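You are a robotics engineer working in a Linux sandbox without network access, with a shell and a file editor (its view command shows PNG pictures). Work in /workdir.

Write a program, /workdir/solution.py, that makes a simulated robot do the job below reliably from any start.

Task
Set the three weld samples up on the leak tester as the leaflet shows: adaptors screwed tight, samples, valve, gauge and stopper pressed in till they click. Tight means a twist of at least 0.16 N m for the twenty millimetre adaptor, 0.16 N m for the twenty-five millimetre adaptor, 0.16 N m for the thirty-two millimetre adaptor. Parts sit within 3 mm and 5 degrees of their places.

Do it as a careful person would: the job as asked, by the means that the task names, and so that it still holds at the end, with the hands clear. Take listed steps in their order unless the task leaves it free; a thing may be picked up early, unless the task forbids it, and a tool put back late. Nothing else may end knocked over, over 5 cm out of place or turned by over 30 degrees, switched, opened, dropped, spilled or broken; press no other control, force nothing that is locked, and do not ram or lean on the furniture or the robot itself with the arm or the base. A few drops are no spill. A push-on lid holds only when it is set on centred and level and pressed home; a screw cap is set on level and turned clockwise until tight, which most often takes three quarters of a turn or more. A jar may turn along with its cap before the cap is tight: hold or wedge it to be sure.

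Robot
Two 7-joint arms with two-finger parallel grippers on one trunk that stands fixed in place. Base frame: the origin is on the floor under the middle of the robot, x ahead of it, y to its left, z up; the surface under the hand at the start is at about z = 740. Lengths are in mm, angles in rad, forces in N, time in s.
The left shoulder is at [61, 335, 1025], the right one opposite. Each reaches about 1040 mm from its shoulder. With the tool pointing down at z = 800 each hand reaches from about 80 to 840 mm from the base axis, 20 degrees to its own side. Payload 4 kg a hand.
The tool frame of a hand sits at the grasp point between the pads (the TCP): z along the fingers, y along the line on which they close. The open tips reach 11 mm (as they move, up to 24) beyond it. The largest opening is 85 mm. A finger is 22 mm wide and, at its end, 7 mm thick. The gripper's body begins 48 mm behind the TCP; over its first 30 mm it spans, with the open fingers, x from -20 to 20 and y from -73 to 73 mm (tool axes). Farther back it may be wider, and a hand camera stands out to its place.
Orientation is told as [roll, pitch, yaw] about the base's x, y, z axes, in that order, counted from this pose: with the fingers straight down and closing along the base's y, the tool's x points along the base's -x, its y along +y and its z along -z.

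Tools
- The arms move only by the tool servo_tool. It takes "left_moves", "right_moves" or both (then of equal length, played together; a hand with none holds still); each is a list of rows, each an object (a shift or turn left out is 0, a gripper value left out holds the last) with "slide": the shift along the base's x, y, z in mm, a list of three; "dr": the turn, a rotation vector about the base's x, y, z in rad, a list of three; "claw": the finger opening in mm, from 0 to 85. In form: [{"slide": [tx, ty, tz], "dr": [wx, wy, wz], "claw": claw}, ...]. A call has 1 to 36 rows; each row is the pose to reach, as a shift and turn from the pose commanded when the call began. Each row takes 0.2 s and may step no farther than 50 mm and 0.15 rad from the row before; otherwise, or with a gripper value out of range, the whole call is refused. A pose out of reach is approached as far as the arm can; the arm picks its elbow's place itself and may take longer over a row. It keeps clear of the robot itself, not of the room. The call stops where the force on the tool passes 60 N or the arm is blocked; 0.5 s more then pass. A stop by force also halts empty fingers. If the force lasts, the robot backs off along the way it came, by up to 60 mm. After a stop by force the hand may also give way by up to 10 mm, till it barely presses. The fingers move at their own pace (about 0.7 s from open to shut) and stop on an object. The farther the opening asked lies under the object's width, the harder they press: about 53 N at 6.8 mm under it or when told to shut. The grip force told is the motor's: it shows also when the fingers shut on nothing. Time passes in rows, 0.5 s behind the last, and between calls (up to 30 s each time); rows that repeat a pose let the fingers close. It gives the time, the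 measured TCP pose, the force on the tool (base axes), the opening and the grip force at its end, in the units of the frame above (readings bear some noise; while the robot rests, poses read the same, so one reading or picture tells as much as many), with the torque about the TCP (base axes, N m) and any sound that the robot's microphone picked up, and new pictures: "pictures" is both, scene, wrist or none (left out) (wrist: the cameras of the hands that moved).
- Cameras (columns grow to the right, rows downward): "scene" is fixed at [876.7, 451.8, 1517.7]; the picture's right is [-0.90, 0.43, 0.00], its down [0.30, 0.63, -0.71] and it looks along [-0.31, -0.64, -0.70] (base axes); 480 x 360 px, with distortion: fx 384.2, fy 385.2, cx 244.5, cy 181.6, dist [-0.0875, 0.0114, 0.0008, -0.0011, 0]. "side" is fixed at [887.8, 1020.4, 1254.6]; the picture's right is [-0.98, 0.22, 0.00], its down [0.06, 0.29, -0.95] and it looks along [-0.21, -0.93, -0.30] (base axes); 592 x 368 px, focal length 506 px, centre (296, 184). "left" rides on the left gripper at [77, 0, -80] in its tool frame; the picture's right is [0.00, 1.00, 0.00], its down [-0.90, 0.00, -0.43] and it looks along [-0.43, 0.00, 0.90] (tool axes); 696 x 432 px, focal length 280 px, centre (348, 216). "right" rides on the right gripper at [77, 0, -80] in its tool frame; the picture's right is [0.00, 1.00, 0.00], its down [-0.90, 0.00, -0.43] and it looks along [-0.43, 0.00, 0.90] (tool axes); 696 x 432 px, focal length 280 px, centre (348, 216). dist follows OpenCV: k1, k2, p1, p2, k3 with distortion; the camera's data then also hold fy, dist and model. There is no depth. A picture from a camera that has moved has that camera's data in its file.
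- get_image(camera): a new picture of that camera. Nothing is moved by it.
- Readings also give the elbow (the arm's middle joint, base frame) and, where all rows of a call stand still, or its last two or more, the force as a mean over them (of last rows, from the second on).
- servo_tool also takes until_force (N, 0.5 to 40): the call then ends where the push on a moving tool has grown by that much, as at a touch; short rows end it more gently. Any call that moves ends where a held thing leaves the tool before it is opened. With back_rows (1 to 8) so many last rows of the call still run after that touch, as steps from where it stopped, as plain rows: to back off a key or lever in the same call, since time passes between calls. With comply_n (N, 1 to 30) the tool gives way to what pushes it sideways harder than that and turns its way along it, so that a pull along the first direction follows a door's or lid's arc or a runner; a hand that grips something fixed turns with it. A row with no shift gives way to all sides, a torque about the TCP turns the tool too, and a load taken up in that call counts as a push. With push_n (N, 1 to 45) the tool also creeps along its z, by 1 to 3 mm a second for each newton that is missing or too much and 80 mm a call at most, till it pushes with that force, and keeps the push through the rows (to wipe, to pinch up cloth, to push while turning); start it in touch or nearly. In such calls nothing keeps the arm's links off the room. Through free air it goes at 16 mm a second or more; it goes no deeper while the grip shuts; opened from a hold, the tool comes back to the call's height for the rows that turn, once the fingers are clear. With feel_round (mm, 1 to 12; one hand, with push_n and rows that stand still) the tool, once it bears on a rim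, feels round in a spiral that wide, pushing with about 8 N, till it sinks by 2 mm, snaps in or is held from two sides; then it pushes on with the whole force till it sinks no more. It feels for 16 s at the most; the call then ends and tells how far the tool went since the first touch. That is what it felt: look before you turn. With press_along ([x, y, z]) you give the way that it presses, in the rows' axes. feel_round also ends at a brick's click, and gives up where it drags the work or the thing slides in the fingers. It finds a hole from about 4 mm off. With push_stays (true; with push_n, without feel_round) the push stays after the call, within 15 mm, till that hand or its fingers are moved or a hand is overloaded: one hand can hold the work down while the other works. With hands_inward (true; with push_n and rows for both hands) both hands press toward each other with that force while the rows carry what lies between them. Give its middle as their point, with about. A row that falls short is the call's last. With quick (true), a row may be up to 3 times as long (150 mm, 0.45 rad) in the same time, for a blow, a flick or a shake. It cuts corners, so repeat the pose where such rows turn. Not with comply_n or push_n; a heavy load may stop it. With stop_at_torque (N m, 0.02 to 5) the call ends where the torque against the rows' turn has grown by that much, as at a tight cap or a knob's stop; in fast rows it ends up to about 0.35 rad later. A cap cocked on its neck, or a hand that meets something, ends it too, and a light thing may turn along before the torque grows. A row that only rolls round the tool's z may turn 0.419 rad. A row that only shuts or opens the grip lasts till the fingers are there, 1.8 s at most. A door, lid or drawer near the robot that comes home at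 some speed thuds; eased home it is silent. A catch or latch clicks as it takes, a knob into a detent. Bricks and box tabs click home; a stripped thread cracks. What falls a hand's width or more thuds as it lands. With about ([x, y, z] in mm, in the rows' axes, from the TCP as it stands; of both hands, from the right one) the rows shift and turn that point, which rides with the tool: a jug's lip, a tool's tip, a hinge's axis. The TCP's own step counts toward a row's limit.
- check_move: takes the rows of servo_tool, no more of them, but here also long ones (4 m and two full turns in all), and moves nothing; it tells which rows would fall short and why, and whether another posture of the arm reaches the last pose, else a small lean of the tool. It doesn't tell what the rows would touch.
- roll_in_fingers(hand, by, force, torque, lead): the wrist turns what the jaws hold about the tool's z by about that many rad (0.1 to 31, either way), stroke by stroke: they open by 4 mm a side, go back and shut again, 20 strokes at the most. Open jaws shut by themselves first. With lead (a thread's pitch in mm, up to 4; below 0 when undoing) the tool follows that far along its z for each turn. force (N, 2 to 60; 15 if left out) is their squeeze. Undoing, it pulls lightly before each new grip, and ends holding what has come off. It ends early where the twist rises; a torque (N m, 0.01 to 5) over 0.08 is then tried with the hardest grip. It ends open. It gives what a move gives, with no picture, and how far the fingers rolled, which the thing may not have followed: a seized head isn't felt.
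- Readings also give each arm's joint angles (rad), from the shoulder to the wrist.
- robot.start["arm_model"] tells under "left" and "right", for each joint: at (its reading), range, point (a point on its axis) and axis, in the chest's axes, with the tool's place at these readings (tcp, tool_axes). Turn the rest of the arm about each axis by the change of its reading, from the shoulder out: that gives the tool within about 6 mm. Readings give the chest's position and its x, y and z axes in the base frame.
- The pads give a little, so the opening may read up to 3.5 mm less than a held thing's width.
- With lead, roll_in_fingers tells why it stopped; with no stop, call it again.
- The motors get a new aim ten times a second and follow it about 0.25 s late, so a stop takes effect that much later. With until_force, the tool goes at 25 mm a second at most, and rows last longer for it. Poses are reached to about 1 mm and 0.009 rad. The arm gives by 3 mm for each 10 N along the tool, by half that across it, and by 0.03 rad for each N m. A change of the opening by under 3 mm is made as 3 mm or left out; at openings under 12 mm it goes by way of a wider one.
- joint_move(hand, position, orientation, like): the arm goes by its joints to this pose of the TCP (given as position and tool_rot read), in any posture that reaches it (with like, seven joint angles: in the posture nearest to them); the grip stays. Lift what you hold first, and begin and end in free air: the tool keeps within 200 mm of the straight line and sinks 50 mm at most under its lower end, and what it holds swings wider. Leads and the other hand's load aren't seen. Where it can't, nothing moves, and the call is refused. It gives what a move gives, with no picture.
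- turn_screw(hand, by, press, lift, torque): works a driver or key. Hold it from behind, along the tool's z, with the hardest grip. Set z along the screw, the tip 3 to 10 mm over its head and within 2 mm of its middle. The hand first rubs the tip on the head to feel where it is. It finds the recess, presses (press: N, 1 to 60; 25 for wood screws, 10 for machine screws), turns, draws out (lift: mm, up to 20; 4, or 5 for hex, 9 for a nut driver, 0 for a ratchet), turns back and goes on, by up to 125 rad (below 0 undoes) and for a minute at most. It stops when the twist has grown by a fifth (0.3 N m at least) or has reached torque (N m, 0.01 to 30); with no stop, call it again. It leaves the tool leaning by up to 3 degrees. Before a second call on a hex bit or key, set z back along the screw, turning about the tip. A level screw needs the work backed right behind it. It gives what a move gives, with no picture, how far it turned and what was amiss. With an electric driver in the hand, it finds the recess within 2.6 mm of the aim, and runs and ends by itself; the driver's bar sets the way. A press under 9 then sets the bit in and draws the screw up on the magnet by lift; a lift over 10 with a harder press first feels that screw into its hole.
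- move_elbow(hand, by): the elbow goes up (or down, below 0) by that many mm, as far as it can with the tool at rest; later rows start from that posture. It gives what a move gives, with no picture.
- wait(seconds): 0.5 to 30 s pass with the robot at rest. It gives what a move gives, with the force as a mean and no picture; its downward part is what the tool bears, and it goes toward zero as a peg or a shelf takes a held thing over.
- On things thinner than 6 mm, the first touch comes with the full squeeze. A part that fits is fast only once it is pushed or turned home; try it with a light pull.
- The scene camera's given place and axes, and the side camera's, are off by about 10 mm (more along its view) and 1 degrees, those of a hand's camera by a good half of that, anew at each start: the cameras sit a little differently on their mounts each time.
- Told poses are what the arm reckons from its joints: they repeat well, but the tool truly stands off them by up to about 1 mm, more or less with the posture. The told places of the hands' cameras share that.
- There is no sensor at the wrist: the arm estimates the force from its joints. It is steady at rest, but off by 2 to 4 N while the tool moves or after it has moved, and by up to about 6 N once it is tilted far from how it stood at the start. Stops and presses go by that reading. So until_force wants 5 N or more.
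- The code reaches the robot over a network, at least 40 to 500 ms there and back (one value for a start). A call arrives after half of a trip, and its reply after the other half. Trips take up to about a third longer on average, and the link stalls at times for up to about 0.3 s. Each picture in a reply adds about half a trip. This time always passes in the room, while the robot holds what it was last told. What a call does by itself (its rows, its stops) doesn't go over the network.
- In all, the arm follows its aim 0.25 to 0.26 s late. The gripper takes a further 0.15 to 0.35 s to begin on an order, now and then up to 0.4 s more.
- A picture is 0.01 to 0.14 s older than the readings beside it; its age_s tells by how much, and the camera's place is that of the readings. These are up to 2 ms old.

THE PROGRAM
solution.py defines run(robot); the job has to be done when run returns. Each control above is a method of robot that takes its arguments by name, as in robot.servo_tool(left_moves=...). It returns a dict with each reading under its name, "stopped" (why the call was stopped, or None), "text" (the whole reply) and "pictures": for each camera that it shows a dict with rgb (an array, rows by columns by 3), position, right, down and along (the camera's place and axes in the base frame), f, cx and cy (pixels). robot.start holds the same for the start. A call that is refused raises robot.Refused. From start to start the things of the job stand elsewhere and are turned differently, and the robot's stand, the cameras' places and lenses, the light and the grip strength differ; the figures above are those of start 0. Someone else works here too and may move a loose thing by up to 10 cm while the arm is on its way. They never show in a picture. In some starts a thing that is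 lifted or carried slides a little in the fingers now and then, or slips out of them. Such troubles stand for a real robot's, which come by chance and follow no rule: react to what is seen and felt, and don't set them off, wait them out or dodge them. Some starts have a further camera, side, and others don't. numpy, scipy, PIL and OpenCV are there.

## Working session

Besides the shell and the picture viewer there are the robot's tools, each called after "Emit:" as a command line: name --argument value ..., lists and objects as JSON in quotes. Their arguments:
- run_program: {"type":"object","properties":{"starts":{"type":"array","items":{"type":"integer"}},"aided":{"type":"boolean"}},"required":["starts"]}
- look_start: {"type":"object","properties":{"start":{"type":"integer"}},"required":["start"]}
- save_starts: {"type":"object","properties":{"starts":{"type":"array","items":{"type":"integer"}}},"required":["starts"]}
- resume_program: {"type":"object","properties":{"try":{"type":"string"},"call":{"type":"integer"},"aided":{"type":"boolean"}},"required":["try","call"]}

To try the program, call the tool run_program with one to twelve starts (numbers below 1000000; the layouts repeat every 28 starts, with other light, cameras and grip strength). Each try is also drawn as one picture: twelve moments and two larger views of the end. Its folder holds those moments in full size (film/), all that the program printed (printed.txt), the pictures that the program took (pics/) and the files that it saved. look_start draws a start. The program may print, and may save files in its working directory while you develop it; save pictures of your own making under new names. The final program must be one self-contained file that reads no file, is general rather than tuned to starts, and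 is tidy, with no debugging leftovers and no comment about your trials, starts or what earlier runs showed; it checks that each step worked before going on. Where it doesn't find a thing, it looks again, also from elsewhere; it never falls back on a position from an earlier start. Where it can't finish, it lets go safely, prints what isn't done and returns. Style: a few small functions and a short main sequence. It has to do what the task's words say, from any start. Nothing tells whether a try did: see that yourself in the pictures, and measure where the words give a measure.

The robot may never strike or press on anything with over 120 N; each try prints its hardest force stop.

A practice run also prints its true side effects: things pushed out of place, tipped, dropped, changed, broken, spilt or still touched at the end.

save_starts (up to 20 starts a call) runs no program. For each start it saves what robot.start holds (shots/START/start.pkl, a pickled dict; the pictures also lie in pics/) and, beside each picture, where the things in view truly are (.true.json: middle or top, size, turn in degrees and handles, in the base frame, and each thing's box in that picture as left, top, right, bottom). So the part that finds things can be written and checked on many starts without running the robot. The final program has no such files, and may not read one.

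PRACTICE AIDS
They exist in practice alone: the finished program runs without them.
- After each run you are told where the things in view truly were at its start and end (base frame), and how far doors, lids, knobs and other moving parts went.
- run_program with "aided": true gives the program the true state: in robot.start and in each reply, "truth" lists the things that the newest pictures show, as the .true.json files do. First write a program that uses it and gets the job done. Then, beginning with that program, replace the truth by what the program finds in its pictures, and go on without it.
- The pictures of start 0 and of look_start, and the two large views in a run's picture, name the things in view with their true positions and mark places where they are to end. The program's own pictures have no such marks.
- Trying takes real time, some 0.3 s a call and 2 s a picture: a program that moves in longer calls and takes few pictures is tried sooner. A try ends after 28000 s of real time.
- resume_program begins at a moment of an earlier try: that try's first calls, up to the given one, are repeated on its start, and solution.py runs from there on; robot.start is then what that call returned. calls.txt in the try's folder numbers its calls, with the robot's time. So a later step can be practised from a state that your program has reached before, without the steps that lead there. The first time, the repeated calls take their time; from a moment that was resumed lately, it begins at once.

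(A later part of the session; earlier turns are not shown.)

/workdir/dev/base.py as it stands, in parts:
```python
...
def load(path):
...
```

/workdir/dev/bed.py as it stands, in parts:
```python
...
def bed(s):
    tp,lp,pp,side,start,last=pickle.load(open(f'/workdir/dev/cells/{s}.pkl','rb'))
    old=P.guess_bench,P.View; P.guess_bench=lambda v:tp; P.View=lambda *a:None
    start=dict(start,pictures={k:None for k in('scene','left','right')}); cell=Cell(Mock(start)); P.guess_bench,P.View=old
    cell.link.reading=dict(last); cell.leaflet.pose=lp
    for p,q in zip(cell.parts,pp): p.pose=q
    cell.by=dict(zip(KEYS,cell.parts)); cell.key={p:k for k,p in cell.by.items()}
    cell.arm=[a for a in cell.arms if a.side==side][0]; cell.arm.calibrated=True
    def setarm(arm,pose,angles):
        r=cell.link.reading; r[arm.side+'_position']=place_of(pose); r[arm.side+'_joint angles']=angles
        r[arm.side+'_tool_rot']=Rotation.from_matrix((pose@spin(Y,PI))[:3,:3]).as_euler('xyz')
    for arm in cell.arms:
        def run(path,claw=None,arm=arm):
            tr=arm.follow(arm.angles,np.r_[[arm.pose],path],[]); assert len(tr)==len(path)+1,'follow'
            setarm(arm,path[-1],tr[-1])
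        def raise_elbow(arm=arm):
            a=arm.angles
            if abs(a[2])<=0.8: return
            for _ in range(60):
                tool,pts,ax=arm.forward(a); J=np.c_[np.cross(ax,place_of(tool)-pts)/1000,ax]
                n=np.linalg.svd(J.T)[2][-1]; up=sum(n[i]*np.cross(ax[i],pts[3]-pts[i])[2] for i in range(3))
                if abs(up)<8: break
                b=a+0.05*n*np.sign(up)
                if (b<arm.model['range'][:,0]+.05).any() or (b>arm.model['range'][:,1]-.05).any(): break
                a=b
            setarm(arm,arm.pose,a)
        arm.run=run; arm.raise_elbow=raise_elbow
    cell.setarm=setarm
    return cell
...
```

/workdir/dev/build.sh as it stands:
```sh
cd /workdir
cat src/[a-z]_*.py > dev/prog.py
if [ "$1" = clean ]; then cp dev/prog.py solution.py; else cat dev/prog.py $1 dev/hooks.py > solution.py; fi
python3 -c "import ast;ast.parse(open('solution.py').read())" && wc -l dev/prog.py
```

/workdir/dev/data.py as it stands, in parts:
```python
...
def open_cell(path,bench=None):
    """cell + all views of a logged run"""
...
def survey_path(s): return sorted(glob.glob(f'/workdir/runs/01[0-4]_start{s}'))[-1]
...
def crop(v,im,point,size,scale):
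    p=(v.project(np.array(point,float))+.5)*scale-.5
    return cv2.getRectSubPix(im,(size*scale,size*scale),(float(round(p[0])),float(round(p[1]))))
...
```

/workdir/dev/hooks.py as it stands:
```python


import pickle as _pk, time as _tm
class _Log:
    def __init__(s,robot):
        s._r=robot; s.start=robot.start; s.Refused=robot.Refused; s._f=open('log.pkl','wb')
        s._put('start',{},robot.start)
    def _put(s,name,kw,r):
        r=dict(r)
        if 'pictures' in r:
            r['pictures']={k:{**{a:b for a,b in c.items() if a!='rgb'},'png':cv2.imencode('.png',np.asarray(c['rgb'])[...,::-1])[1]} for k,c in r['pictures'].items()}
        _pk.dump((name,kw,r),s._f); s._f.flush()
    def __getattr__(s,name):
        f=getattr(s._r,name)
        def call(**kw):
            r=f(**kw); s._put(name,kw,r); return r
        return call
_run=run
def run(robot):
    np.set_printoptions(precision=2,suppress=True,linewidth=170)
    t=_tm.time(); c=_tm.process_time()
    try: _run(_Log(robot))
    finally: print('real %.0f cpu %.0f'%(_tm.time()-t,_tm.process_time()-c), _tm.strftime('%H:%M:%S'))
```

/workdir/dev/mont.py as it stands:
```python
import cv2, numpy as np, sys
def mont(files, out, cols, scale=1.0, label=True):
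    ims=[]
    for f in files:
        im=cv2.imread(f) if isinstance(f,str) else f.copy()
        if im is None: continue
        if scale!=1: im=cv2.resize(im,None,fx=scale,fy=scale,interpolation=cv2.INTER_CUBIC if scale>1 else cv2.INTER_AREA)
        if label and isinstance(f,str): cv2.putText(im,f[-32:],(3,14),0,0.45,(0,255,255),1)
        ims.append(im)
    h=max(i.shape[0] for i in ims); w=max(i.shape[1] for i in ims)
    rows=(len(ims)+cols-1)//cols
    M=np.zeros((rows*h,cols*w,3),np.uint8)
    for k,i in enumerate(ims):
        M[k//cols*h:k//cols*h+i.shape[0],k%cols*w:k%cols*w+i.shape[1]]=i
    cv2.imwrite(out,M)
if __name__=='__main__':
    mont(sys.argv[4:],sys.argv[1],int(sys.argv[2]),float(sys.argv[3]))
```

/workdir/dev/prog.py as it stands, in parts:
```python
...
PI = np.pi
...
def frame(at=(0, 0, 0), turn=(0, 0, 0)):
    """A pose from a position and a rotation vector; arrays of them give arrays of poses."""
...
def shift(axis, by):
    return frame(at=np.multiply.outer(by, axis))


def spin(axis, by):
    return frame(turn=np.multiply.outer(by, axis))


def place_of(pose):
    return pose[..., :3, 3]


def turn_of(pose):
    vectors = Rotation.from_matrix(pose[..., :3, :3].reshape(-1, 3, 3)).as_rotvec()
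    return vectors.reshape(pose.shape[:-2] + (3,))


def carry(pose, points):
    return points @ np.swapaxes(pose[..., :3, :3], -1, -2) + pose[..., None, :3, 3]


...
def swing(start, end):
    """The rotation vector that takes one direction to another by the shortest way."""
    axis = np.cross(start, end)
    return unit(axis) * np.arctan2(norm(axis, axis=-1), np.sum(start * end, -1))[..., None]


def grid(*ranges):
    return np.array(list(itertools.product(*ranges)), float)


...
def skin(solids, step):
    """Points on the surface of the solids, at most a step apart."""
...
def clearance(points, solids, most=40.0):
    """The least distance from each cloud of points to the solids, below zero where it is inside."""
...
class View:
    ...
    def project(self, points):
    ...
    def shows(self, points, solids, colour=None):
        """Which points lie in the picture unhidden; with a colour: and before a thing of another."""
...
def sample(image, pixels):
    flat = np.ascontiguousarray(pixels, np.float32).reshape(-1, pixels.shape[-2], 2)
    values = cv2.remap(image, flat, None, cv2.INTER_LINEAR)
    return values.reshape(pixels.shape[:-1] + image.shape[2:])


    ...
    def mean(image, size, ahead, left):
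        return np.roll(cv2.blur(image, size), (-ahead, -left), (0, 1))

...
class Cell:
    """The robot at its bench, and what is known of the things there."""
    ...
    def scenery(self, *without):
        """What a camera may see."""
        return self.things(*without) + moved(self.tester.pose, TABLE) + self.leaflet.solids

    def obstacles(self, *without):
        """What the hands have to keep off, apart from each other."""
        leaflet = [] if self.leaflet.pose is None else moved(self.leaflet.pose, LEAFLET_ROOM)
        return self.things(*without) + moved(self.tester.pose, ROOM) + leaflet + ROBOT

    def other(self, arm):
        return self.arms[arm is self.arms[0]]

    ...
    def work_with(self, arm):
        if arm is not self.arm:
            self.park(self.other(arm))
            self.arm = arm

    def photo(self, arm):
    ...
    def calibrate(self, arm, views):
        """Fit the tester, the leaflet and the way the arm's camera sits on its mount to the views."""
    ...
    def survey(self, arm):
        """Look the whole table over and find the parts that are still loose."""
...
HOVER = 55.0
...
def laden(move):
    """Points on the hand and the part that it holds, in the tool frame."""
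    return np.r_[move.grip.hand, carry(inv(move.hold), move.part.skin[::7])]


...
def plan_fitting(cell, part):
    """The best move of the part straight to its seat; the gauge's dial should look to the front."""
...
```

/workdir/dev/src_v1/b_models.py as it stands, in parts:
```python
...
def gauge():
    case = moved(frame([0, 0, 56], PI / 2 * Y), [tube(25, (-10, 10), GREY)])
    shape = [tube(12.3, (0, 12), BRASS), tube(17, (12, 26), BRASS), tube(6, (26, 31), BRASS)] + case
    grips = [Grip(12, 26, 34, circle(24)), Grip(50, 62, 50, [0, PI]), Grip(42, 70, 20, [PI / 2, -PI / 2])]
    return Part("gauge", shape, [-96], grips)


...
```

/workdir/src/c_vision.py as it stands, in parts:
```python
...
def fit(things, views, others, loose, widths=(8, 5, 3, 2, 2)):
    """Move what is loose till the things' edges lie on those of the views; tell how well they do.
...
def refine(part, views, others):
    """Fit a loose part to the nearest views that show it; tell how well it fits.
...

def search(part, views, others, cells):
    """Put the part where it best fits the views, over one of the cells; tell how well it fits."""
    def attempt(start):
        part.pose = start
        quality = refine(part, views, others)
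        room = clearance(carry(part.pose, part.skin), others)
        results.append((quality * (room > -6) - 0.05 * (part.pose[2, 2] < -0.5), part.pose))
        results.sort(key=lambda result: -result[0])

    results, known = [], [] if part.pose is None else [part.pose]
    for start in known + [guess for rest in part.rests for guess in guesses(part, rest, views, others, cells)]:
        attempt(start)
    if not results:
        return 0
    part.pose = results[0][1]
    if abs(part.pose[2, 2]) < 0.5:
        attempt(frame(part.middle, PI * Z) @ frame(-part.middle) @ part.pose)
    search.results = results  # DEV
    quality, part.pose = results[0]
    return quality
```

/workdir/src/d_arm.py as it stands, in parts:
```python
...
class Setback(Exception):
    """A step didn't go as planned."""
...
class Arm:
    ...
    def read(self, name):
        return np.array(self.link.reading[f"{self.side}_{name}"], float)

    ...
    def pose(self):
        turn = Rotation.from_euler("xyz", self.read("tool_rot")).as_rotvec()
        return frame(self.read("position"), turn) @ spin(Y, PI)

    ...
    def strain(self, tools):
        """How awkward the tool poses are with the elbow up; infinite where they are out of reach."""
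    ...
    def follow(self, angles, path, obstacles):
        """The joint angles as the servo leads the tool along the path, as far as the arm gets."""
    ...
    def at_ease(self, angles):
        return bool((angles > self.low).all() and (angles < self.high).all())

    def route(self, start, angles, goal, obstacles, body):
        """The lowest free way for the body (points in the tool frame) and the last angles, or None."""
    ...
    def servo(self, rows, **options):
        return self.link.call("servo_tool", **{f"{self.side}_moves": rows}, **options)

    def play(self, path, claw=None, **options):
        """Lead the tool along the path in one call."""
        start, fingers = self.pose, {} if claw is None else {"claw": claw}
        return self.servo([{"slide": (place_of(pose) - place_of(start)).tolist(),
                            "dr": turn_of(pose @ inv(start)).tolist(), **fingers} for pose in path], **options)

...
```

```bash
cd /workdir && cat dev/t19.py | head -0; cat dev/o0.txt dev/o1.txt | sort -n | cut -c1-330; cat dev/t21.py; cat dev/lay.py
```

```text
 0 a25R0:0.2(0,0) a20R0:0.3(0,0) STUCK:a32 PRE gauR0:2.3(9,9) | s25L0:1.0(11,75) | s32R0:0.7(45,40) s20R0:3.1(18,75) gauR0:1.8(36,60) | valL1:2.0(29,60) | stoR1:1.1(16,16) 4s
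 1 a25R0:0.1(0,0) a32R0:0.1(0,0) a20R0:0.7(16,16) PRE valR0:2.7(15,15) | s25L0:1.0(26,60) s32L0:1.2(18,75) s20L0:1.1(25,60) valL1:1.7(29,60) stoL1:1.1(16,16) STUCK:gau 4s
 2 a25R0:0.3(8,8) a32R0:0.7(16,16) a20R0:0.3(0,0) PRE gauR0:2.0(6,6) | s25L0:1.4(11,75) NOPARK[ 0.06  1.16 -0.01  1.02 -1.25  1.55  2.22] | s32R0:0.7(45,40) s20R0:2.0(18,75) gauR0:1.9(46,50) stoR1:1.3(16,16) STUCK:val 6s
 3 a25L0:0.8(16,16) a32L0:0.1(0,0) a20L0:0.1(0,0) PRE gauL2:2.6(24,24) s25L0:1.4(11,75) STUCK:s32,s20 gauL0:2.5(46,50) NOPARK[-0.3   0.6  -0.85  1.87  2.    0.03  1.67] | valR1:2.5(14,75) stoR1:0.8(0,0) 4s
 4 a25R0:0.5(0,0) a32R0:0.5(16,16) a20R0:0.3(8,8) PRE stoR0:0.7(0,0) s32R0:1.2(35,50) | s20L0:2.5(18,75) STUCK:s25 stoL1:1.1(16,16) STUCK:gau,val 8s
 5 a25L0:0.1(0,0) a32L0:0.1(0,0) a20L0:0.2(0,0) PRE valL0:2.0(1,1) s25L0:1.4(4,90) s20L0:1.4(5,90) STUCK:s32 valL1:1.7(29,60) stoL1:1.1(16,16) STUCK:gau 5s
 6 a25R0:0.3(0,0) a32R0:0.3(8,8) a20R0:0.1(0,0) s25R0:2.9(18,75) | s32L0:1.1(18,75) s20L0:3.0(16,90) NOPARK[-0.16  1.14 -0.03  1.73 -1.44  1.58  2.89] | gauR0:3.2(6,90) CLR valR0:1.3(1,1) valR1:2.7(1,90) stoR1:1.0(0,0) 9s
 7 a25R0:0.5(16,16) a32R0:0.1(0,0) a20R0:0.9(16,16) PRE valR1:2.1(14,14) s25R0:1.6(4,90) | s32L0:1.2(10,75) STUCK:s20 | gauR0:1.8(21,75) | valL1:1.7(14,75) stoL1:1.1(8,8) 5s
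 8 a25L0:0.1(0,0) a32L0:0.1(0,0) a20L0:0.1(0,0) s25L0:1.1(11,75) s32L0:2.0(35,50) s20L0:2.3(5,90) gauL0:3.6(6,90) gauL1:0.4(16,16) valL1:2.1(1,90) stoL1:1.1(16,16) 6s
 9 a25L0:0.3(0,0) a32L0:0.3(0,0) a20L0:0.6(16,16) PRE gauL2:2.4(21,21) | PRE valR1:2.3(14,14) | s25L0:1.1(26,60) s32L0:0.7(45,40) s20L0:0.2(16,16) gauL0:3.5(21,75) gauL1:0.3(0,0) valL1:1.7(29,60) | stoR1:1.3(16,16) 5s
10 a25L0:0.1(0,0) a32L0:0.3(8,8) a20L0:0.1(0,0) s25L0:1.0(26,60) s32L0:0.7(45,40) s20L0:1.1(25,60) NOPARK[-0.43  1.03 -0.72  1.43 -0.35  1.31  2.13] | gauR0:1.9(46,50) CLR valR0:1.4(1,1) CLR valR0:1.3(1,1) STUCK:val,sto 12s
11 CLR a25L0:3.2(50,50) a25L0:0.1(0,0) a32L0:0.1(0,0) a20L0:0.2(0,0) s25L0:0.9(46,40) STUCK:s32,s20 gauL0:3.0(36,60) valL1:1.7(29,60) | stoR1:0.8(0,0) 6s
12 a25R0:0.3(0,0) a32R0:0.1(0,0) a20R0:0.5(16,16) s25R0:0.9(46,40) | s32L0:0.7(45,40) s20L0:1.6(5,90) | valR1:2.2(1,90) stoR1:1.1(8,8) gauR0:3.3(36,60) 6s
13 a25L0:0.1(0,0) a32L0:0.1(0,0) a20L0:0.1(0,0) PRE gauL2:2.9(10,9) s25L0:1.5(18,75) s32L0:0.9(25,60) s20L0:2.2(18,75) CLR gauL0:1.5(9,9) gauL0:4.1(6,90) valL1:2.3(14,75) | stoR1:0.8(0,0) 6s
14 a25L0:0.3(0,0) a32L0:0.4(8,8) a20L0:0.3(8,8) | PRE valR0:1.7(1,1) s25R0:1.1(11,75) NOPARK[ 0.55  1.31 -0.46  0.81 -0.99  1.11 -1.18] | s32L0:1.5(18,75) CLR s20L1:2.7(10,10) s20L0:1.1(25,60) gauL0:5.1(6,90) gauL1:0.3(0,0) valL1:4.6(15,90) stoL1:2.0(16,16) 9s
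15 a25R0:0.1(0,0) a32R0:0.3(8,8) a20R0:0.1(0,0) | CLR s25L1:2.8(4,4) s25L0:0.9(36,50) s32L0:1.9(38,50) | s20R0:1.1(25,60) gauR0:3.5(21,75) valR1:2.4(1,90) stoR1:1.1(0,0) 7s
16 a25L0:0.2(0,0) a32L0:0.3(0,0) a20L0:0.2(0,0) PRE gauL2:2.2(9,9) s25L0:1.7(18,75) s32L0:1.7(25,60) s20L0:1.1(10,75) | gauR0:3.6(36,60) | gauL1:0.3(0,0) valL1:1.8(39,50) stoL1:0.8(0,0) 5s
17 a25L0:0.1(0,0) a32L0:0.8(16,16) a20L0:0.3(8,8) | PRE gauR2:3.4(24,24) | s25L0:2.0(16,90) s20L0:1.2(14,75) STUCK:s32 gauL0:3.4(36,60) gauL1:0.3(0,0) valL1:1.8(39,50) STUCK:sto 8s
18 a25L0:1.1(16,16) a32L0:0.1(0,0) a20L0:0.4(8,8) PRE valL0:2.7(20,20) s25L0:2.1(16,90) s32L0:0.8(45,40) s20L0:2.9(18,75) | gauR0:1.8(21,75) valR1:2.3(14,75) stoR1:1.6(16,16) 3s
19 a25L0:0.3(0,0) a32L0:0.2(0,0) a20L0:0.1(0,0) PRE valL0:1.6(1,1) s25L0:1.7(16,90) s32L0:2.0(18,75) CLR s20L1:2.0(8,5) s20L0:1.1(25,60) valL1:1.7(29,60) stoL1:0.8(0,0) STUCK:gau 5s
20 a25R0:0.3(0,0) a32R0:0.1(0,0) a20R0:0.7(16,16) | PRE gauL2:3.3(24,24) | s25R0:1.0(26,60) | s32L0:0.8(25,60) s20L0:1.2(25,60) | gauR0:2.5(6,90) valR1:2.1(1,90) stoR1:1.1(16,16) 6s
21 a25L0:0.6(16,16) a32L0:0.3(0,0) a20L0:0.5(16,16) PRE gauL2:2.8(21,21) PRE valL0:2.4(1,1) s25L0:2.2(18,75) s32L0:1.7(25,60) CLR s20L0:3.1(50,50) s20L0:2.3(18,75) gauL0:3.5(36,60) gauL1:0.3(0,0) valL1:1.7(14,75) stoL1:1.8(16,16) 6s
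22 a25R0:0.1(0,0) a32R0:0.1(0,0) a20R0:0.2(0,0) PRE gauR2:2.7(9,9) PRE valR0:1.8(14,14) s25R0:1.3(11,75) NOPARK[-0.46  0.99 -0.28  1.61 -1.26  1.18  2.52] | CLR s32L0:1.5(20,20) s32L0:0.7(35,50) s20L0:2.1(25,60) gauL0:3.7(6,90) gauL0:0.9(30,30) valL1:1.7(14,75) STUCK:sto 9s
23 a25L0:0.4(8,8) a32L0:0.3(8,8) a20L0:0.1(0,0) s25L0:1.7(16,90) s32L0:2.1(18,75) s20L0:1.1(25,60) | gauR0:3.1(6,90) stoR1:0.8(0,0) STUCK:val 4s
24 a25L0:0.1(0,0) a32L0:0.5(16,16) a20L0:0.9(16,16) PRE gauL2:1.9(9,9) s25L0:1.0(26,60) s32L0:1.8(25,60) CLR s20L1:3.9(20,20) s20L0:2.9(16,90) CLR gauL0:2.1(9,9) CLR gauL2:2.1(9,9) stoL1:0.8(0,0) STUCK:gau,val 5s
25 a25L0:0.1(0,0) a32L0:0.9(16,16) a20L0:0.3(8,8) PRE valL0:1.3(1,1) s25L0:2.2(18,75) CLR s32L1:3.2(16,16) s32L0:1.1(18,75) s20L0:1.1(10,75) gauL0:2.8(6,90) valL1:1.7(29,60) | stoR1:1.5(8,8) 6s
26 a25L0:0.1(0,0) a32L0:0.1(0,0) a20L0:0.2(0,0) PRE valL0:1.3(1,1) s25L0:1.0(11,75) s20L0:1.5(5,90) STUCK:s32 NOPARK[-0.18  1.21 -0.03  1.38 -1.65  1.5   2.6 ] | gauR0:2.1(21,75) valR1:2.5(14,75) stoR1:1.1(8,8) 5s
27 a32L0:0.2(0,0) a20L0:0.6(16,16) STUCK:a25 PRE gauL2:1.9(9,9) s25L0:1.0(36,50) s32L0:2.1(16,90) s20L0:1.7(5,90) valL1:3.0(15,90) stoL1:1.4(16,16) STUCK:gau 6s
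from bed import *
for s in range(28)[int(sys.argv[1])::2]:
    cell=bed(s)
    for k,p in cell.by.items():
        ob=cell.obstacles(*cell.parts); best=(-99,); bb=-99
        for gi,g in enumerate(p.grips):
            tools=p.pose@g.holds; st=np.array([a.strain(tools) for a in cell.arms]).min(0); tools=tools[np.isfinite(st)&(tools[:,2,2]<0)&(abs(tools[:,2,1])<.6)]
            if not len(tools): continue
            own=clearance(carry(inv(p.pose)@shift(Z,np.array([[6],[16],[30]]))@tools,g.open_pads),p.shape).min(0); tools=tools[own>1.5]
            b=clearance(carry(tools,g.body),ob,25); tab=carry(tools,g.fingers)[...,2].min(1)-740>1.5; bb=max(bb,b[tab].max(initial=-99)); tools=tools[(b>6)&tab]
            if not len(tools): continue
            f=clearance(carry(tools,g.fingers),[o for o in ob if o.half[0]<1000],10)
            best=max(best,(f.max(),gi))
        if best[0]<3: print(s,k,'fingers %.1f'%best[0],best[1:],'body %.0f'%bb,np.round(carry(inv(cell.tester.pose),carry(p.pose,np.outer([0,p.length],Z)))).astype(int).ravel(),'leaf',np.round(place_of(inv(cell.tester.pose)@cell.leaflet.pose))[:2],flush=True)
from data import *
import json
def layout_truth(s):
    T={}
    for f in glob.glob(f'/workdir/shots/{s}/pics/*.true.json'):
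        for t in json.load(open(f))['things']: T[SHORT[t['name']]]=t
    return T
if __name__=='__main__':
    B=pickle.load(open('/workdir/dev/bench0.pkl','rb')); print(type(B), B[0] if 0 in B or isinstance(B,list) else '')
    for s in range(28):
        T=layout_truth(s); b=frame([B[s][0],B[s][1],740],np.radians(round(B[s][2]/45)*45)*Z)
        out=f'{s:2d} ({b[0,3]:.0f},{b[1,3]:.0f},{np.degrees(np.arctan2(b[1,0],b[0,0])):.0f})'
        for k in 'a20 a25 a32 s20 s25 s32 val gau sto'.split():
            if k not in T: out+=f' {k}:?'; continue
            u=carry(inv(b),np.array([T[k]['centre']]))[0]
            out+=f" {k}:{u[0]:.0f},{u[1]:.0f}/{T[k]['tilt']}"
        print(out)
```

```bash
cd /workdir/dev && sh build.sh && cat > t22.py <<'E'
from data import *
ims=[]
for s in range(28):
    tp,lp,pp,side,start,last=pickle.load(open(f'/workdir/dev/cells/{s}.pkl','rb'))
    cell,views,T,L=open_cell(survey_path(s),tp)
    cell.leaflet.pose=lp
    for p,q in zip(cell.parts,pp): p.pose=q
    g=cell.by['gau']; c=place_of(g.pose@shift(Z,56))
    marks=carry(g.pose,g.skin[::10])
    v=min(views,key=lambda v:norm(place_of(v.pose)-c)-500*v.shows(marks,cell.scenery(g)).mean())
    im=crop(v,cv2.resize(v.rgb[...,::-1].copy(),None,fx=2,fy=2,interpolation=cv2.INTER_CUBIC),c,70,2)
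    cv2.putText(im,f'{s} {g.pose[2,0]:.1f}',(2,12),0,.45,(0,255,255),1); ims.append(im)
mont(ims,'m.png',7)
E
python3 t22.py
```

```text
939 dev/prog.py
```

View /workdir/dev/m.png

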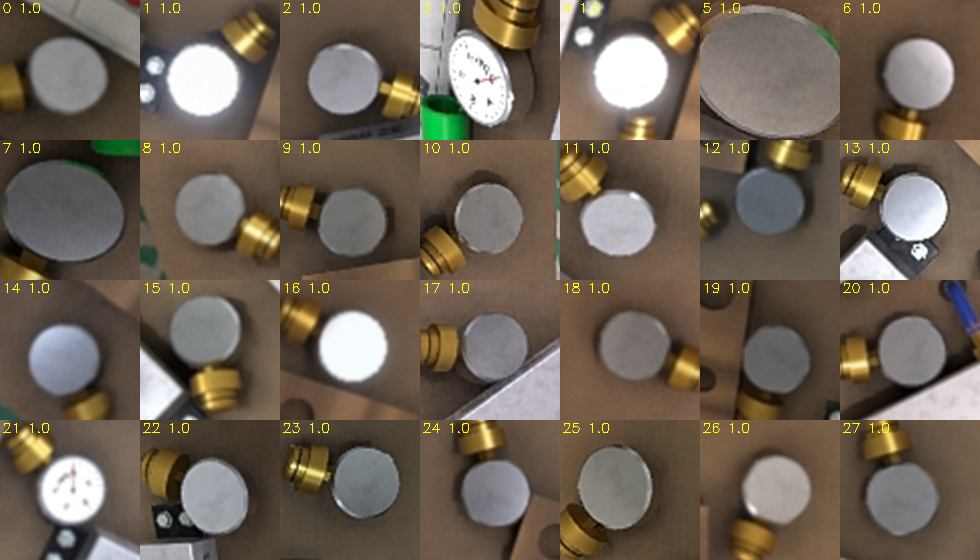

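```bash
cd /workdir/dev && cat > t22.py <<'E'
from data import *
for s in range(28):
    tp,lp,pp,side,start,last=pickle.load(open(f'/workdir/dev/cells/{s}.pkl','rb'))
    cell,views,T,L=open_cell(survey_path(s),tp)
    cell.leaflet.pose=lp; cell.calibrate(views[0].arm,views)
    for p,q in zip(cell.parts,pp): p.pose=q
    g=cell.by['gau']; out=f'{s:2d}'
    disc=grid([10.1],range(-20,21),range(-20,21)); disc=disc[norm(disc[:,1:],axis=1)<19]+56*Z
    for v in views:
        pts=carry(g.pose,disc); sh=v.shows(pts,cell.scenery())
        if sh.mean()<.5: continue
        px=v.project(pts[sh]); green=v.light[...,1]
        pit=cv2.morphologyEx(green,cv2.MORPH_CLOSE,np.ones((7,7)))
        d=sample(1-green/pit,px)
        area=len(np.unique(np.round(px),axis=0))
        out+=f'  {np.percentile(d,90):.2f}/{area}'
    print(out)
E
python3 t22.py | grep -v calib
```

```text
 0  0.02/616  0.02/588  0.06/276  0.03/350  0.02/548  0.03/690  0.03/331  0.21/171  0.03/355
 1  0.02/584  0.00/559  0.02/627  0.02/572  0.00/595  0.03/660  0.03/495
 2  0.01/623  0.01/560  0.02/572  0.02/418  0.02/619  0.02/602  0.02/530  0.03/429  0.03/477  0.03/134  0.06/546
 3  0.20/604  0.20/592  0.19/557  0.20/406  0.13/199  0.21/269  0.40/460  0.18/324  0.19/565  0.14/396  0.18/693  0.12/152
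 4  0.03/547  0.00/508  0.00/544  0.03/400  0.03/569  0.00/625  0.02/307  0.03/219  0.02/614
 5  0.03/534  0.01/585  0.03/992  0.02/463  0.03/517  0.04/525  0.03/551  0.01/566  0.03/1125  0.04/441
 6  0.02/618  0.01/559  0.01/587  0.04/499  0.04/484  0.00/604  0.00/603  0.04/485  0.02/1010  0.03/260
 7  0.03/566  0.01/608  0.01/556  0.03/1085  0.03/592  0.03/632  0.03/947  0.03/656  0.02/594
 8  0.03/576  0.03/520  0.02/586
 9  0.03/578  0.00/566  0.02/588  0.03/409  0.03/421  0.03/392
10  0.03/586  0.03/567  0.02/562  0.04/586  0.03/546  0.02/536  0.06/249Traceback (most recent call last):
  File "/workdir/dev/t22.py", line 5, in <module>
    cell.leaflet.pose=lp; cell.calibrate(views[0].arm,views)
                          ~~~~~~~~~~~~~~^^^^^^^^^^^^^^^^^^^^
  File "/workdir/dev/prog.py", line 809, in calibrate
    raise Setback("the tester isn't where it seemed to be")
prog.Setback: the tester isn't where it seemed to be
```

```bash
cd /workdir && python3 - <<'E'
s=open('src/c_vision.py').read()
s=s.replace('''def search(part, views, others, cells):''','''def find_dial(gauge, views, others):
    """Turn the gauge's model round if the dial's fine marks show on its back, or none on its face."""
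    votes = 0
    for view, side in itertools.product(views, (1, -1)):
        points = carry(gauge.pose, grid([10.1 * side], range(-13, 14), range(43, 70)))
        shown, bright = view.shows(points, gauge.solids + others), view.light[..., 1]
        if shown.mean() > 0.5:
            pixels = view.project(points[shown])
            marks = sample(1 - (bright + 0.01) / (cv2.morphologyEx(bright, cv2.MORPH_CLOSE, np.ones((7, 7))) + 0.01), pixels)
            votes += side * cv2.contourArea(cv2.convexHull(pixels)) * min(np.percentile(marks, 90) - 0.09, 0.07)
    if votes < 0:
        gauge.pose = gauge.pose @ spin(Z, PI)


def search(part, views, others, cells):''')
s=s.replace('''    quality, part.pose = results[0]
    return quality''','''    quality, part.pose = results[0]
    if isinstance(part, Gauge):
        find_dial(part, views, others)
    return quality''')
open('src/c_vision.py','w').write(s)
E
cat > src/g_job.py <<'E'
# ---------------------------------------------------------------- handling the parts

DOWN = [0.0, 0.0, -1.0]


def travel(cell, arm, goal, body, *without, claw=None):
    way = arm.route(arm.pose, arm.angles, goal, cell.obstacles(*without) + cell.other(arm).solids, body)
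    if not way:
        raise Setback(f"the {arm.side} hand has no free way")
    arm.run(way[0], claw)


def look_again(cell, arm, part):
    """Correct the part's pose by a picture from close by."""
    known, middle, views = part.pose, part.middle, [cell.photo(arm)]
    quality = refine(part, views, cell.scenery(part))
    if isinstance(part, Gauge):
        find_dial(part, views, cell.scenery(part))
    else:
        part.pose = frame(part.middle, swing(known[:3, 2], part.pose[:3, 2])) @ frame(-middle) @ known
    astray = norm(carry(part.pose, part.skin) - carry(known, part.skin), axis=1).max()
    print("  again", part.name, round(quality, 2), round(astray, 1))  # DEV
    if quality < 0.25 or astray > 12:
        raise Setback(f"the {part.name} isn't where it was")


def pick(cell, move):
    arm, part, grip = move.arm, move.part, move.grip
    travel(cell, arm, shift(Z, HOVER) @ part.pose @ move.hold, grip.hand, claw=grip.opening)
    look_again(cell, arm, part)
    goal = part.pose @ move.hold
    arm.move(shift(Z, 35) @ goal)
    if arm.move(goal, until_force=8)["stopped"] and norm(place_of(arm.pose) - place_of(goal)) > 2:
        raise Setback(f"the fingers met something on their way to the {part.name}")
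    show("down", arm, goal)  # DEV
    arm.servo([{"claw": grip.width - 8}])
    show("shut", arm, goal)  # DEV
    if abs(arm.gap - grip.width) > 4:
        raise Setback(f"the fingers didn't take the {part.name}")


def line_up(cell, move, height):
    """Bring the part to this height over its goal, by how it is seen to sit in the fingers."""
    arm, part, hold = move.arm, move.part, move.hold
    travel(cell, arm, shift(Z, height) @ move.goal @ hold, laden(move), part)
    for _ in range(3):
        views, part.pose = [cell.photo(arm)], arm.pose @ inv(hold)
        loose = (part, arm.pose, [4, 0.5, 4, 0.01, 0.15, 0.01])
        quality = fit([part], views, cell.scenery(part), [loose], (20, 14, 9, 6, 4, 3, 2))
        change, hold = inv(hold) @ inv(part.pose) @ arm.pose, inv(part.pose) @ arm.pose
        print("  in hand", round(quality, 2), place_of(change), np.degrees(turn_of(change)))  # DEV
        if quality < 0.25:
            raise Setback(f"the {part.name} isn't seen in the fingers")
        arm.move(shift(Z, height) @ move.goal @ hold)
        if norm(place_of(change)) + 50 * norm(turn_of(change)) < 3:
            return hold
    raise Setback(f"the {part.name} keeps sliding in the fingers")


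def show(tag, arm, goal=None):  # DEV
    r = arm.link.reading  # DEV
    print(" ", tag, r["t"], place_of(arm.pose) - (0 if goal is None else place_of(goal)), "F", arm.read("force"), "T", arm.read("torque"), "gap", arm.gap, r[arm.side + "_grip_force"], (r["stopped"] or "")[:90], r.get("heard", ""))  # DEV


def run(robot):
    cell = Cell(robot)
    cell.survey(min(cell.arms, key=lambda arm: norm(arm.shoulder - place_of(cell.tester.pose))))
    for part in cell.steps[0][:2]:
        move = plan_fitting(cell, part)
        arm, grip = move.arm, move.grip
        cell.work_with(arm)
        pick(cell, move)
        hold = line_up(cell, move, 22)
        goal = move.goal @ hold
        arm.move(goal, until_force=6)
        show("set", arm, goal)
        axis = frame(place_of(move.goal))
        def arc(angles, lead=0):
            return shift(Z, lead * angles / (2 * PI)) @ axis @ spin(Z, angles) @ inv(axis) @ arm.pose
        def room(sign):
            path = arc(sign * 0.13 * np.arange(1, 37))
            path = path[:np.cumprod(np.isfinite(arm.strain(path)) & (clearance(carry(path, grip.hand), cell.obstacles(part)) > 3)).sum()]
            trace = arm.follow(arm.angles, path, cell.obstacles())
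            return max([k + 1 for k, angles in enumerate(trace) if arm.at_ease(angles)], default=0)
        total = 0
        for stroke in range(20):
            arm.servo([{"claw": grip.opening}])
            arm.play(arc(0.13 * np.arange(1, max(room(1), 1) + 1)))
            arm.servo([{"claw": grip.width - 2}])
            show("back", arm, goal)
            before, count = arm.pose, room(-1)
            reply = arm.play(arc(-0.13 * np.arange(1, count + 1), 2), stop_at_torque=0.2)
            turned = -np.arctan2(*(arm.pose @ inv(before))[[1, 0], 0]) % (2 * PI)
            total += turned
            show(f"turn {count} {turned:.2f} {total:.2f}", arm, goal)
            if reply["stopped"] and total > 12:
                break
        for k in range(14):
            if k == 3:
                arm.servo([{"claw": grip.width - 8}])
            arm.play(arc(np.array([-0.04] * 3), 2))
            show(f"more {turn_of(arm.pose @ inv(before))[2]:.3f}", arm, goal)
        arm.servo([{"claw": grip.opening}])
        arm.move(shift(Z, 50) @ arm.pose)
        part.pose, part.done = part.seat, True
E
sh dev/build.sh
```

```text
1054 dev/prog.py
```

Emit:
run_program --starts '[18]' --aided true

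```text
start 18: the program ran to its end; ended at 357 s after 159 calls; force stops 0; side effects: none; picture: runs/015_start18/film.png
truly, at the start (base frame, mm): twenty millimetre adaptor middle [594.0, 50.0, 756.0], turned 95.0 degrees; twenty millimetre weld sample middle [804.0, 29.0, 754.0], turned -149.0 degrees; bleed valve middle [481.0, -230.0, 755.0], turned -65.0 degrees; twenty-five millimetre adaptor middle [767.0, -9.0, 756.0], turned 66.0 degrees; twenty-five millimetre weld sample middle [687.0, 139.0, 756.0], turned 105.0 degrees; pressure gauge middle [483.0, 4.0, 755.0], turned 20.0 degrees; thirty-two millimetre adaptor middle [602.0, 191.0, 756.0], turned -66.0 degrees; thirty-two millimetre weld sample middle [720.0, 299.0, 759.0], turned 33.0 degrees; blanking stopper middle [617.0, -117.0, 760.0], turned 104.0 degrees; leaflet middle [825.0, -153.0, 873.0], turned -135.0 degrees
truly, at the end (base frame, mm): twenty millimetre adaptor middle [594.0, 50.0, 756.0], turned 95.0 degrees; twenty millimetre weld sample middle [829.0, 129.0, 754.0], turned -140.0 degrees; bleed valve middle [481.0, -230.0, 755.0], turned -65.0 degrees; twenty-five millimetre adaptor middle [805.0, 105.0, 759.0], turned 99.0 degrees; twenty-five millimetre weld sample middle [687.0, 139.0, 756.0], turned 105.0 degrees; pressure gauge middle [483.0, 4.0, 755.0], turned 20.0 degrees; thirty-two millimetre adaptor middle [605.0, -60.0, 790.0], turned -22.0 degrees; thirty-two millimetre weld sample middle [720.0, 299.0, 759.0], turned 33.0 degrees; blanking stopper middle [617.0, -117.0, 760.0], turned 104.0 degrees; leaflet middle [831.0, -160.0, 873.0], turned -136.0 degrees
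amount asked; the commanded pose is n 
  back 297.8 [0.9  5.   1.32] F [ 0.   1.1 -0.3] T [-0.27  0.06 -0.15] gap 45.5 19.5  
  turn 36 0.08 10.68 299.0 [1.3  5.3  1.32] F [-1.5  1.4  0. ] T [-0.2  -0.25 -0.22] gap 45.5 18.6 stopped in row 2 (left hand): the torque grew by the amount asked; the commanded pose is n 
  back 302.6 [0.7  4.9  2.82] F [0.6 0.7 2.6] T [-0.02 -0.02 -0.14] gap 44.5 0.6  
  turn 36 0.25 10.93 304.0 [1.8  6.   3.02] F [ 0.  -0.2  0. ] T [-0.05 -0.05 -0.04] gap 44.5 0.3 stopped in row 3 (left hand): the torque grew by the amount asked; the commanded pose is n 
  back 307.8 [0.5  5.   3.02] F [-0.7  1.9 -0.6] T [-0.5   0.09 -0.03] gap 46.1 19.1  
  turn 36 4.68 15.61 315.8 [ 0.2  -4.4   1.82] F [3.  0.4 0.9] T [ 0.14 -0.01 -0.07] gap 46.1 18.9  
  back 326.9 [0.8  4.5  1.22] F [0.8 0.7 1. ] T [-0.11  0.18  0.01] gap 46.1 19.0  
  turn 36 3.17 18.78 332.9 [ 7.5  -3.1   0.62] F [ 2.7  1.6 -0.6] T [-0.1   0.13 -0.14] gap 44.8 14.1 stopped in row 26 (left hand): the torque grew by the amount asked; the commanded pose is  
  more 3.079 334.4 [ 7.5  -3.5   0.42] F [ 0.5  1.8 -0.3] T [-0.07 -0.1   0.02] gap 44.5 1.0 stopped in row 3 (left hand): the held thing left the tool; the commanded pose is now the  
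  more 3.039 335.7 [ 7.5  -3.6   0.72] F [ 0.   0.5 -0.3] T [-0.21 -0.13  0.  ] gap 44.8 0.5  
  more 3.001 337.2 [ 7.5  -3.9   0.72] F [-0.9  0.6  0.2] T [-0.09 -0.25 -0.08] gap 45.2 2.1  
  more 2.966 340.3 [ 7.3  -4.    0.82] F [-1.1  1.4  0.1] T [-0.11 -0.18  0.25] gap 45.2 46.0  
  more 2.929 341.7 [ 7.2  -4.1   0.82] F [-0.7  1.3 -0.4] T [-0.3  -0.09  0.3 ] gap 45.2 46.3  
  more 2.885 343.0 [ 7.   -4.2   0.82] F [ 1.9  1.  -0.6] T [-0.18 -0.16  0.18] gap 45.2 46.3  
  more 2.849 344.3 [ 7.   -4.1   0.82] F [ 2.5  1.4 -1. ] T [-0.08  0.    0.15] gap 45.2 46.3  
  more 2.811 345.7 [ 6.8  -4.1   0.82] F [2.6 3.1 0.4] T [-0.32  0.03  0.3 ] gap 45.2 46.5  
  more 2.770 347.0 [ 6.7  -4.2   0.82] F [ 3.5  2.1 -0.2] T [-0.15  0.17  0.24] gap 45.2 47.0  
  more 2.732 348.4 [ 6.5  -4.2   0.82] F [3.  1.2 0.2] T [ 0.02 -0.07  0.22] gap 45.2 45.6  
  more 2.713 349.7 [ 6.2  -4.6   0.82] F [2.6 0.6 0.4] T [-0.1  -0.06  1.  ] gap 45.2 46.7  
  more 2.671 351.1 [ 6.1  -4.8   0.72] F [ 3.3 -0.6 -0.1] T [0.13 0.01 0.71] gap 45.5 48.0  
  more 2.622 352.4 [ 5.9  -4.9   0.72] F [ 2.5 -0.3  0.4] T [-0.04  0.09  0.7 ] gap 45.5 48.9  
  more 2.584 353.8 [ 5.7  -4.8   0.72] F [ 2.4 -0.8  0.5] T [ 0.07 -0.09  0.62] gap 46.1 49.2  
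real 277 cpu 14 14:00:17
```

```bash
cd /workdir; cut -c1-170 runs/015_start18/printed.txt | head -64
```

```text
calibrated left 6 0.54
  again 25 mm adaptor 0.26 0.8
  down 65.1 [ 0.09 -0.15 -1.31] F [-0.9  1.5  0.9] T [-0.09 -0.15  0.16] gap 47.2 0.1  
  shut 67.3 [-0.11  0.45 -0.11] F [-0.5  1.3  0.4] T [-0.1  -0.09  0.07] gap 38.9 47.8  
  in hand 0.27 [ 5.59 -0.33 -8.33] [ 0.03 -2.67  0.01]
  in hand 0.28 [ 0.8  -0.02 -0.67] [-0.03  0.06  0.02]
  set 75.6 [-0.03 -0.45  2.34] F [-0.8  0.9  2.4] T [ 0.   -0.15  0.07] gap 38.9 47.8  
  back 80.0 [-0.23 -1.25 -0.06] F [ 0.9  0.7 -0.1] T [-0.05  0.04 -0.04] gap 37.3 0.1  
  turn 14 1.82 1.82 83.8 [15.37  3.45 -0.86] F [-0.7  1.6 -0.6] T [-0.3  -0.03 -0.03] gap 37.3 0.0  
  back 89.9 [-0.83 -0.85 -0.46] F [-0.4  0.5  0.6] T [ 0.12  0.04 -0.07] gap 37.3 0.0  
  turn 14 1.83 3.65 93.5 [17.07  3.65 -0.06] F [-0.7  2.8  0.4] T [-0.22 -0.29 -0.01] gap 37.3 0.0  
  back 99.7 [-0.93 -0.55 -1.06] F [-0.6  1.5 -0.2] T [-0.07  0.02 -0.02] gap 37.3 0.1  
  turn 14 1.82 5.47 103.3 [16.97  4.15 -1.46] F [-0.5  1.7  0.4] T [-0.34 -0.08  0.06] gap 36.7 0.0  
  back 109.5 [-1.03 -0.65 -1.56] F [ 0.7  1.1 -0.3] T [ 0.02  0.02 -0.05] gap 37.3 0.1  
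  turn 14 1.82 7.30 113.2 [16.67  5.05 -2.96] F [ 0.1  1.9 -0.4] T [-0.26 -0.01 -0.02] gap 36.7 0.1  
  back 119.7 [-0.83  0.15 -1.96] F [-0.7  1.2  0.2] T [-0.17 -0.02 -0.02] gap 37.3 0.1  
  turn 14 1.82 9.11 123.2 [17.57  3.25 -3.66] F [-1.2  1.9 -0.2] T [-0.28 -0.29  0.05] gap 36.7 0.1  
  back 129.1 [-0.23  1.75 -2.36] F [0.4 0.9 0.1] T [0.1  0.05 0.08] gap 37.3 0.0  
  turn 13 1.69 10.81 132.4 [17.97  3.55 -2.86] F [-0.6  1.5 -0.3] T [-0.17  0.07  0.05] gap 37.3 0.0  
  back 138.6 [ 0.27  1.75 -2.96] F [-0.4  1.3 -0.1] T [-0.17 -0.06 -0.14] gap 37.3 0.1  
  turn 13 1.69 12.50 142.8 [17.67  3.55 -4.46] F [-0.5  1.8  0.1] T [-0.12 -0.13  0.15] gap 37.3 0.0  
  back 148.9 [ 0.47  2.05 -4.16] F [-0.3  1.9  0.8] T [-0.02  0.01 -0.1 ] gap 37.3 0.0  
  turn 13 1.69 14.19 152.3 [18.07  2.95 -3.46] F [-0.1  1.2  0.2] T [-0.11  0.06  0.04] gap 37.3 0.0  
  back 158.3 [ 0.87  1.55 -4.56] F [-0.1  1.7 -0.8] T [-0.07 -0.02 -0.11] gap 36.7 0.1  
  turn 13 1.69 15.88 162.4 [17.47  2.55 -4.76] F [-1.3  0.3 -1.1] T [ 0.03 -0.12 -0.25] gap 36.7 0.1  
  back 168.6 [ 1.67  2.25 -4.16] F [0.6 2.1 0.5] T [-0.19  0.18 -0.37] gap 37.3 0.1  
  turn 13 0.04 15.93 169.7 [ 1.67  2.45 -4.16] F [1.3 1.2 0. ] T [ 0.02  0.05 -0.19] gap 36.7 0.0 stopped in row 2 (left hand): the torque grew by the amount asked; the c
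  more -0.087 171.0 [ 1.37  1.65 -5.06] F [0.3 1.4 0.6] T [-0.04  0.02 -0.16] gap 36.7 0.1  
  more -0.124 172.3 [ 1.17  1.95 -5.06] F [0.7 1.1 0.1] T [-0.03 -0.01 -0.18] gap 36.7 0.1  
  more -0.165 173.7 [ 1.97  2.35 -5.36] F [-0.5  1.   0.6] T [ 0.12 -0.18 -0.15] gap 36.7 0.0  
  more -0.208 176.4 [ 2.27  2.55 -4.36] F [0.5 1.1 1.1] T [-0.05  0.1  -0.13] gap 30.8 0.1  
  more -0.246 177.7 [ 2.07  3.05 -5.46] F [-0.1  1.4 -0.8] T [0.04 0.05 0.01] gap 30.8 0.0  
  more -0.280 179.1 [ 2.77  3.45 -5.16] F [-0.3  2.4  0.7] T [-0.23 -0.06 -0.07] gap 30.8 0.0  
  more -0.330 180.4 [ 3.17  4.05 -5.16] F [-0.2  2.2 -0.4] T [-0.21 -0.13 -0.16] gap 31.1 0.1  
  more -0.360 181.7 [ 3.07  3.95 -5.16] F [-0.6  1.6 -0.1] T [-0.14  0.03  0.04] gap 30.8 0.1  
  more -0.402 183.0 [ 3.87  4.05 -5.26] F [-0.1  1.2 -0.3] T [ 0.08  0.12 -0.07] gap 30.8 0.1  
  more -0.445 184.3 [ 4.47  4.25 -4.76] F [-0.2  1.1  0.1] T [-0.1  -0.13 -0.22] gap 30.8 0.1  
  more -0.483 185.7 [ 4.47  4.55 -4.46] F [-0.4  0.2 -0.2] T [ 0.04 -0.1  -0.12] gap 31.1 0.1  
  more -0.523 187.0 [ 5.27  4.85 -4.86] F [0.3 1.8 0. ] T [-0.13  0.1  -0.2 ] gap 30.8 0.1  
  more -0.563 188.4 [ 5.17  5.25 -5.26] F [ 0.2  2.  -0.2] T [-0.13 -0.02 -0.14] gap 30.8 0.2  
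  more -0.601 189.7 [ 5.67  5.45 -4.66] F [-0.1  1.7  1.1] T [-0.21  0.04 -0.17] gap 30.8 0.1  
  again 32 mm adaptor 0.27 0.9
  down 199.9 [-0.58  0.08 -0.23] F [-0.4  1.   1. ] T [-0.27 -0.15  0.19] gap 54.0 0.0  
  shut 201.9 [-0.28  0.28  0.07] F [0.3 0.9 0.7] T [-0.26 -0.04  0.11] gap 46.1 48.5  
  in hand 0.28 [ 4.   -0.23 -5.87] [ 0.16 -0.19 -0.  ]
  in hand 0.3 [ 0.03  0.03 -0.28] [ 0.19 -0.17 -0.  ]
  set 220.6 [0.9  0.1  2.62] F [ 1.   1.4 -0.1] T [-0.2  -0.22  0.05] gap 46.1 48.0 stopped in row 1 (left hand): the force on the tool changed by as much as was asked; t
  back 231.4 [5.1  4.8  2.82] F [ 2.6  1.8 -1.1] T [-0.25 -0.12 -0.21] gap 46.1 18.1  
  turn 36 0.12 0.12 232.7 [5.6  4.8  2.72] F [0.1 1.7 0.1] T [-0.03 -0.24  0.02] gap 46.1 18.4 stopped in row 3 (left hand): the torque grew by the amount asked; the comm
  back 237.9 [1.3  4.1  3.62] F [-0.3  1.2  1.6] T [-0.02  0.15 -0.17] gap 46.1 18.0  
  turn 36 0.52 0.64 240.1 [3.7  5.2  3.42] F [-0.1  1.9  0.5] T [-0.25 -0.17  0.02] gap 46.1 17.8 stopped in row 6 (left hand): the torque grew by the amount asked; the c
  back 244.4 [1.1  4.2  3.02] F [ 0.6  0.5 -0.2] T [-0.18  0.16  0.  ] gap 45.2 3.4  
  turn 36 4.68 5.32 252.4 [ 1.3  -3.3   2.22] F [ 3.6  0.7 -0.3] T [-0.12  0.01 -0.01] gap 45.2 18.5  
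  back 263.1 [1.2  4.1  1.92] F [-0.2  1.2 -0.3] T [-0.15 -0.11 -0.17] gap 45.2 19.2  
  turn 36 0.14 5.46 264.4 [1.8  4.6  1.82] F [-0.6  1.1  0.8] T [-0.18 -0.19 -0.05] gap 45.2 19.6 stopped in row 3 (left hand): the torque grew by the amount asked; the c
  back 268.2 [1.   4.3  2.12] F [0.3 2.4 0.7] T [-0.25  0.08 -0.04] gap 45.5 17.5  
  turn 36 4.68 10.14 276.5 [ 0.7  -3.8   1.12] F [2.1 0.6 1.5] T [-0.1   0.1   0.01] gap 45.5 17.7  
  back 287.2 [1.   4.2  1.02] F [-0.6  1.5 -1.3] T [-0.02 -0.19 -0.16] gap 45.5 19.4  
  turn 36 0.18 10.33 288.5 [1.6  5.1  0.72] F [0.2 1.  0.4] T [-0.05 -0.13 -0.23] gap 45.5 19.0 stopped in row 3 (left hand): the torque grew by the amount asked; the com
  back 292.2 [1.2  4.6  1.32] F [0.1 0.9 0.2] T [-0.27  0.04 -0.18] gap 45.5 18.1  
  turn 36 0.27 10.59 293.7 [2.3  5.4  1.12] F [ 0.2 -0.2 -0.3] T [ 0.07  0.   -0.04] gap 45.5 17.7 stopped in row 3 (left hand): the torque grew by the amount asked; the 
  back 297.8 [0.9  5.   1.32] F [ 0.   1.1 -0.3] T [-0.27  0.06 -0.15] gap 45.5 19.5  
  turn 36 0.08 10.68 299.0 [1.3  5.3  1.32] F [-1.5  1.4  0. ] T [-0.2  -0.25 -0.22] gap 45.5 18.6 stopped in row 2 (left hand): the torque grew by the amount asked; the 
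  back 302.6 [0.7  4.9  2.82] F [0.6 0.7 2.6] T [-0.02 -0.02 -0.14] gap 44.5 0.6  
```

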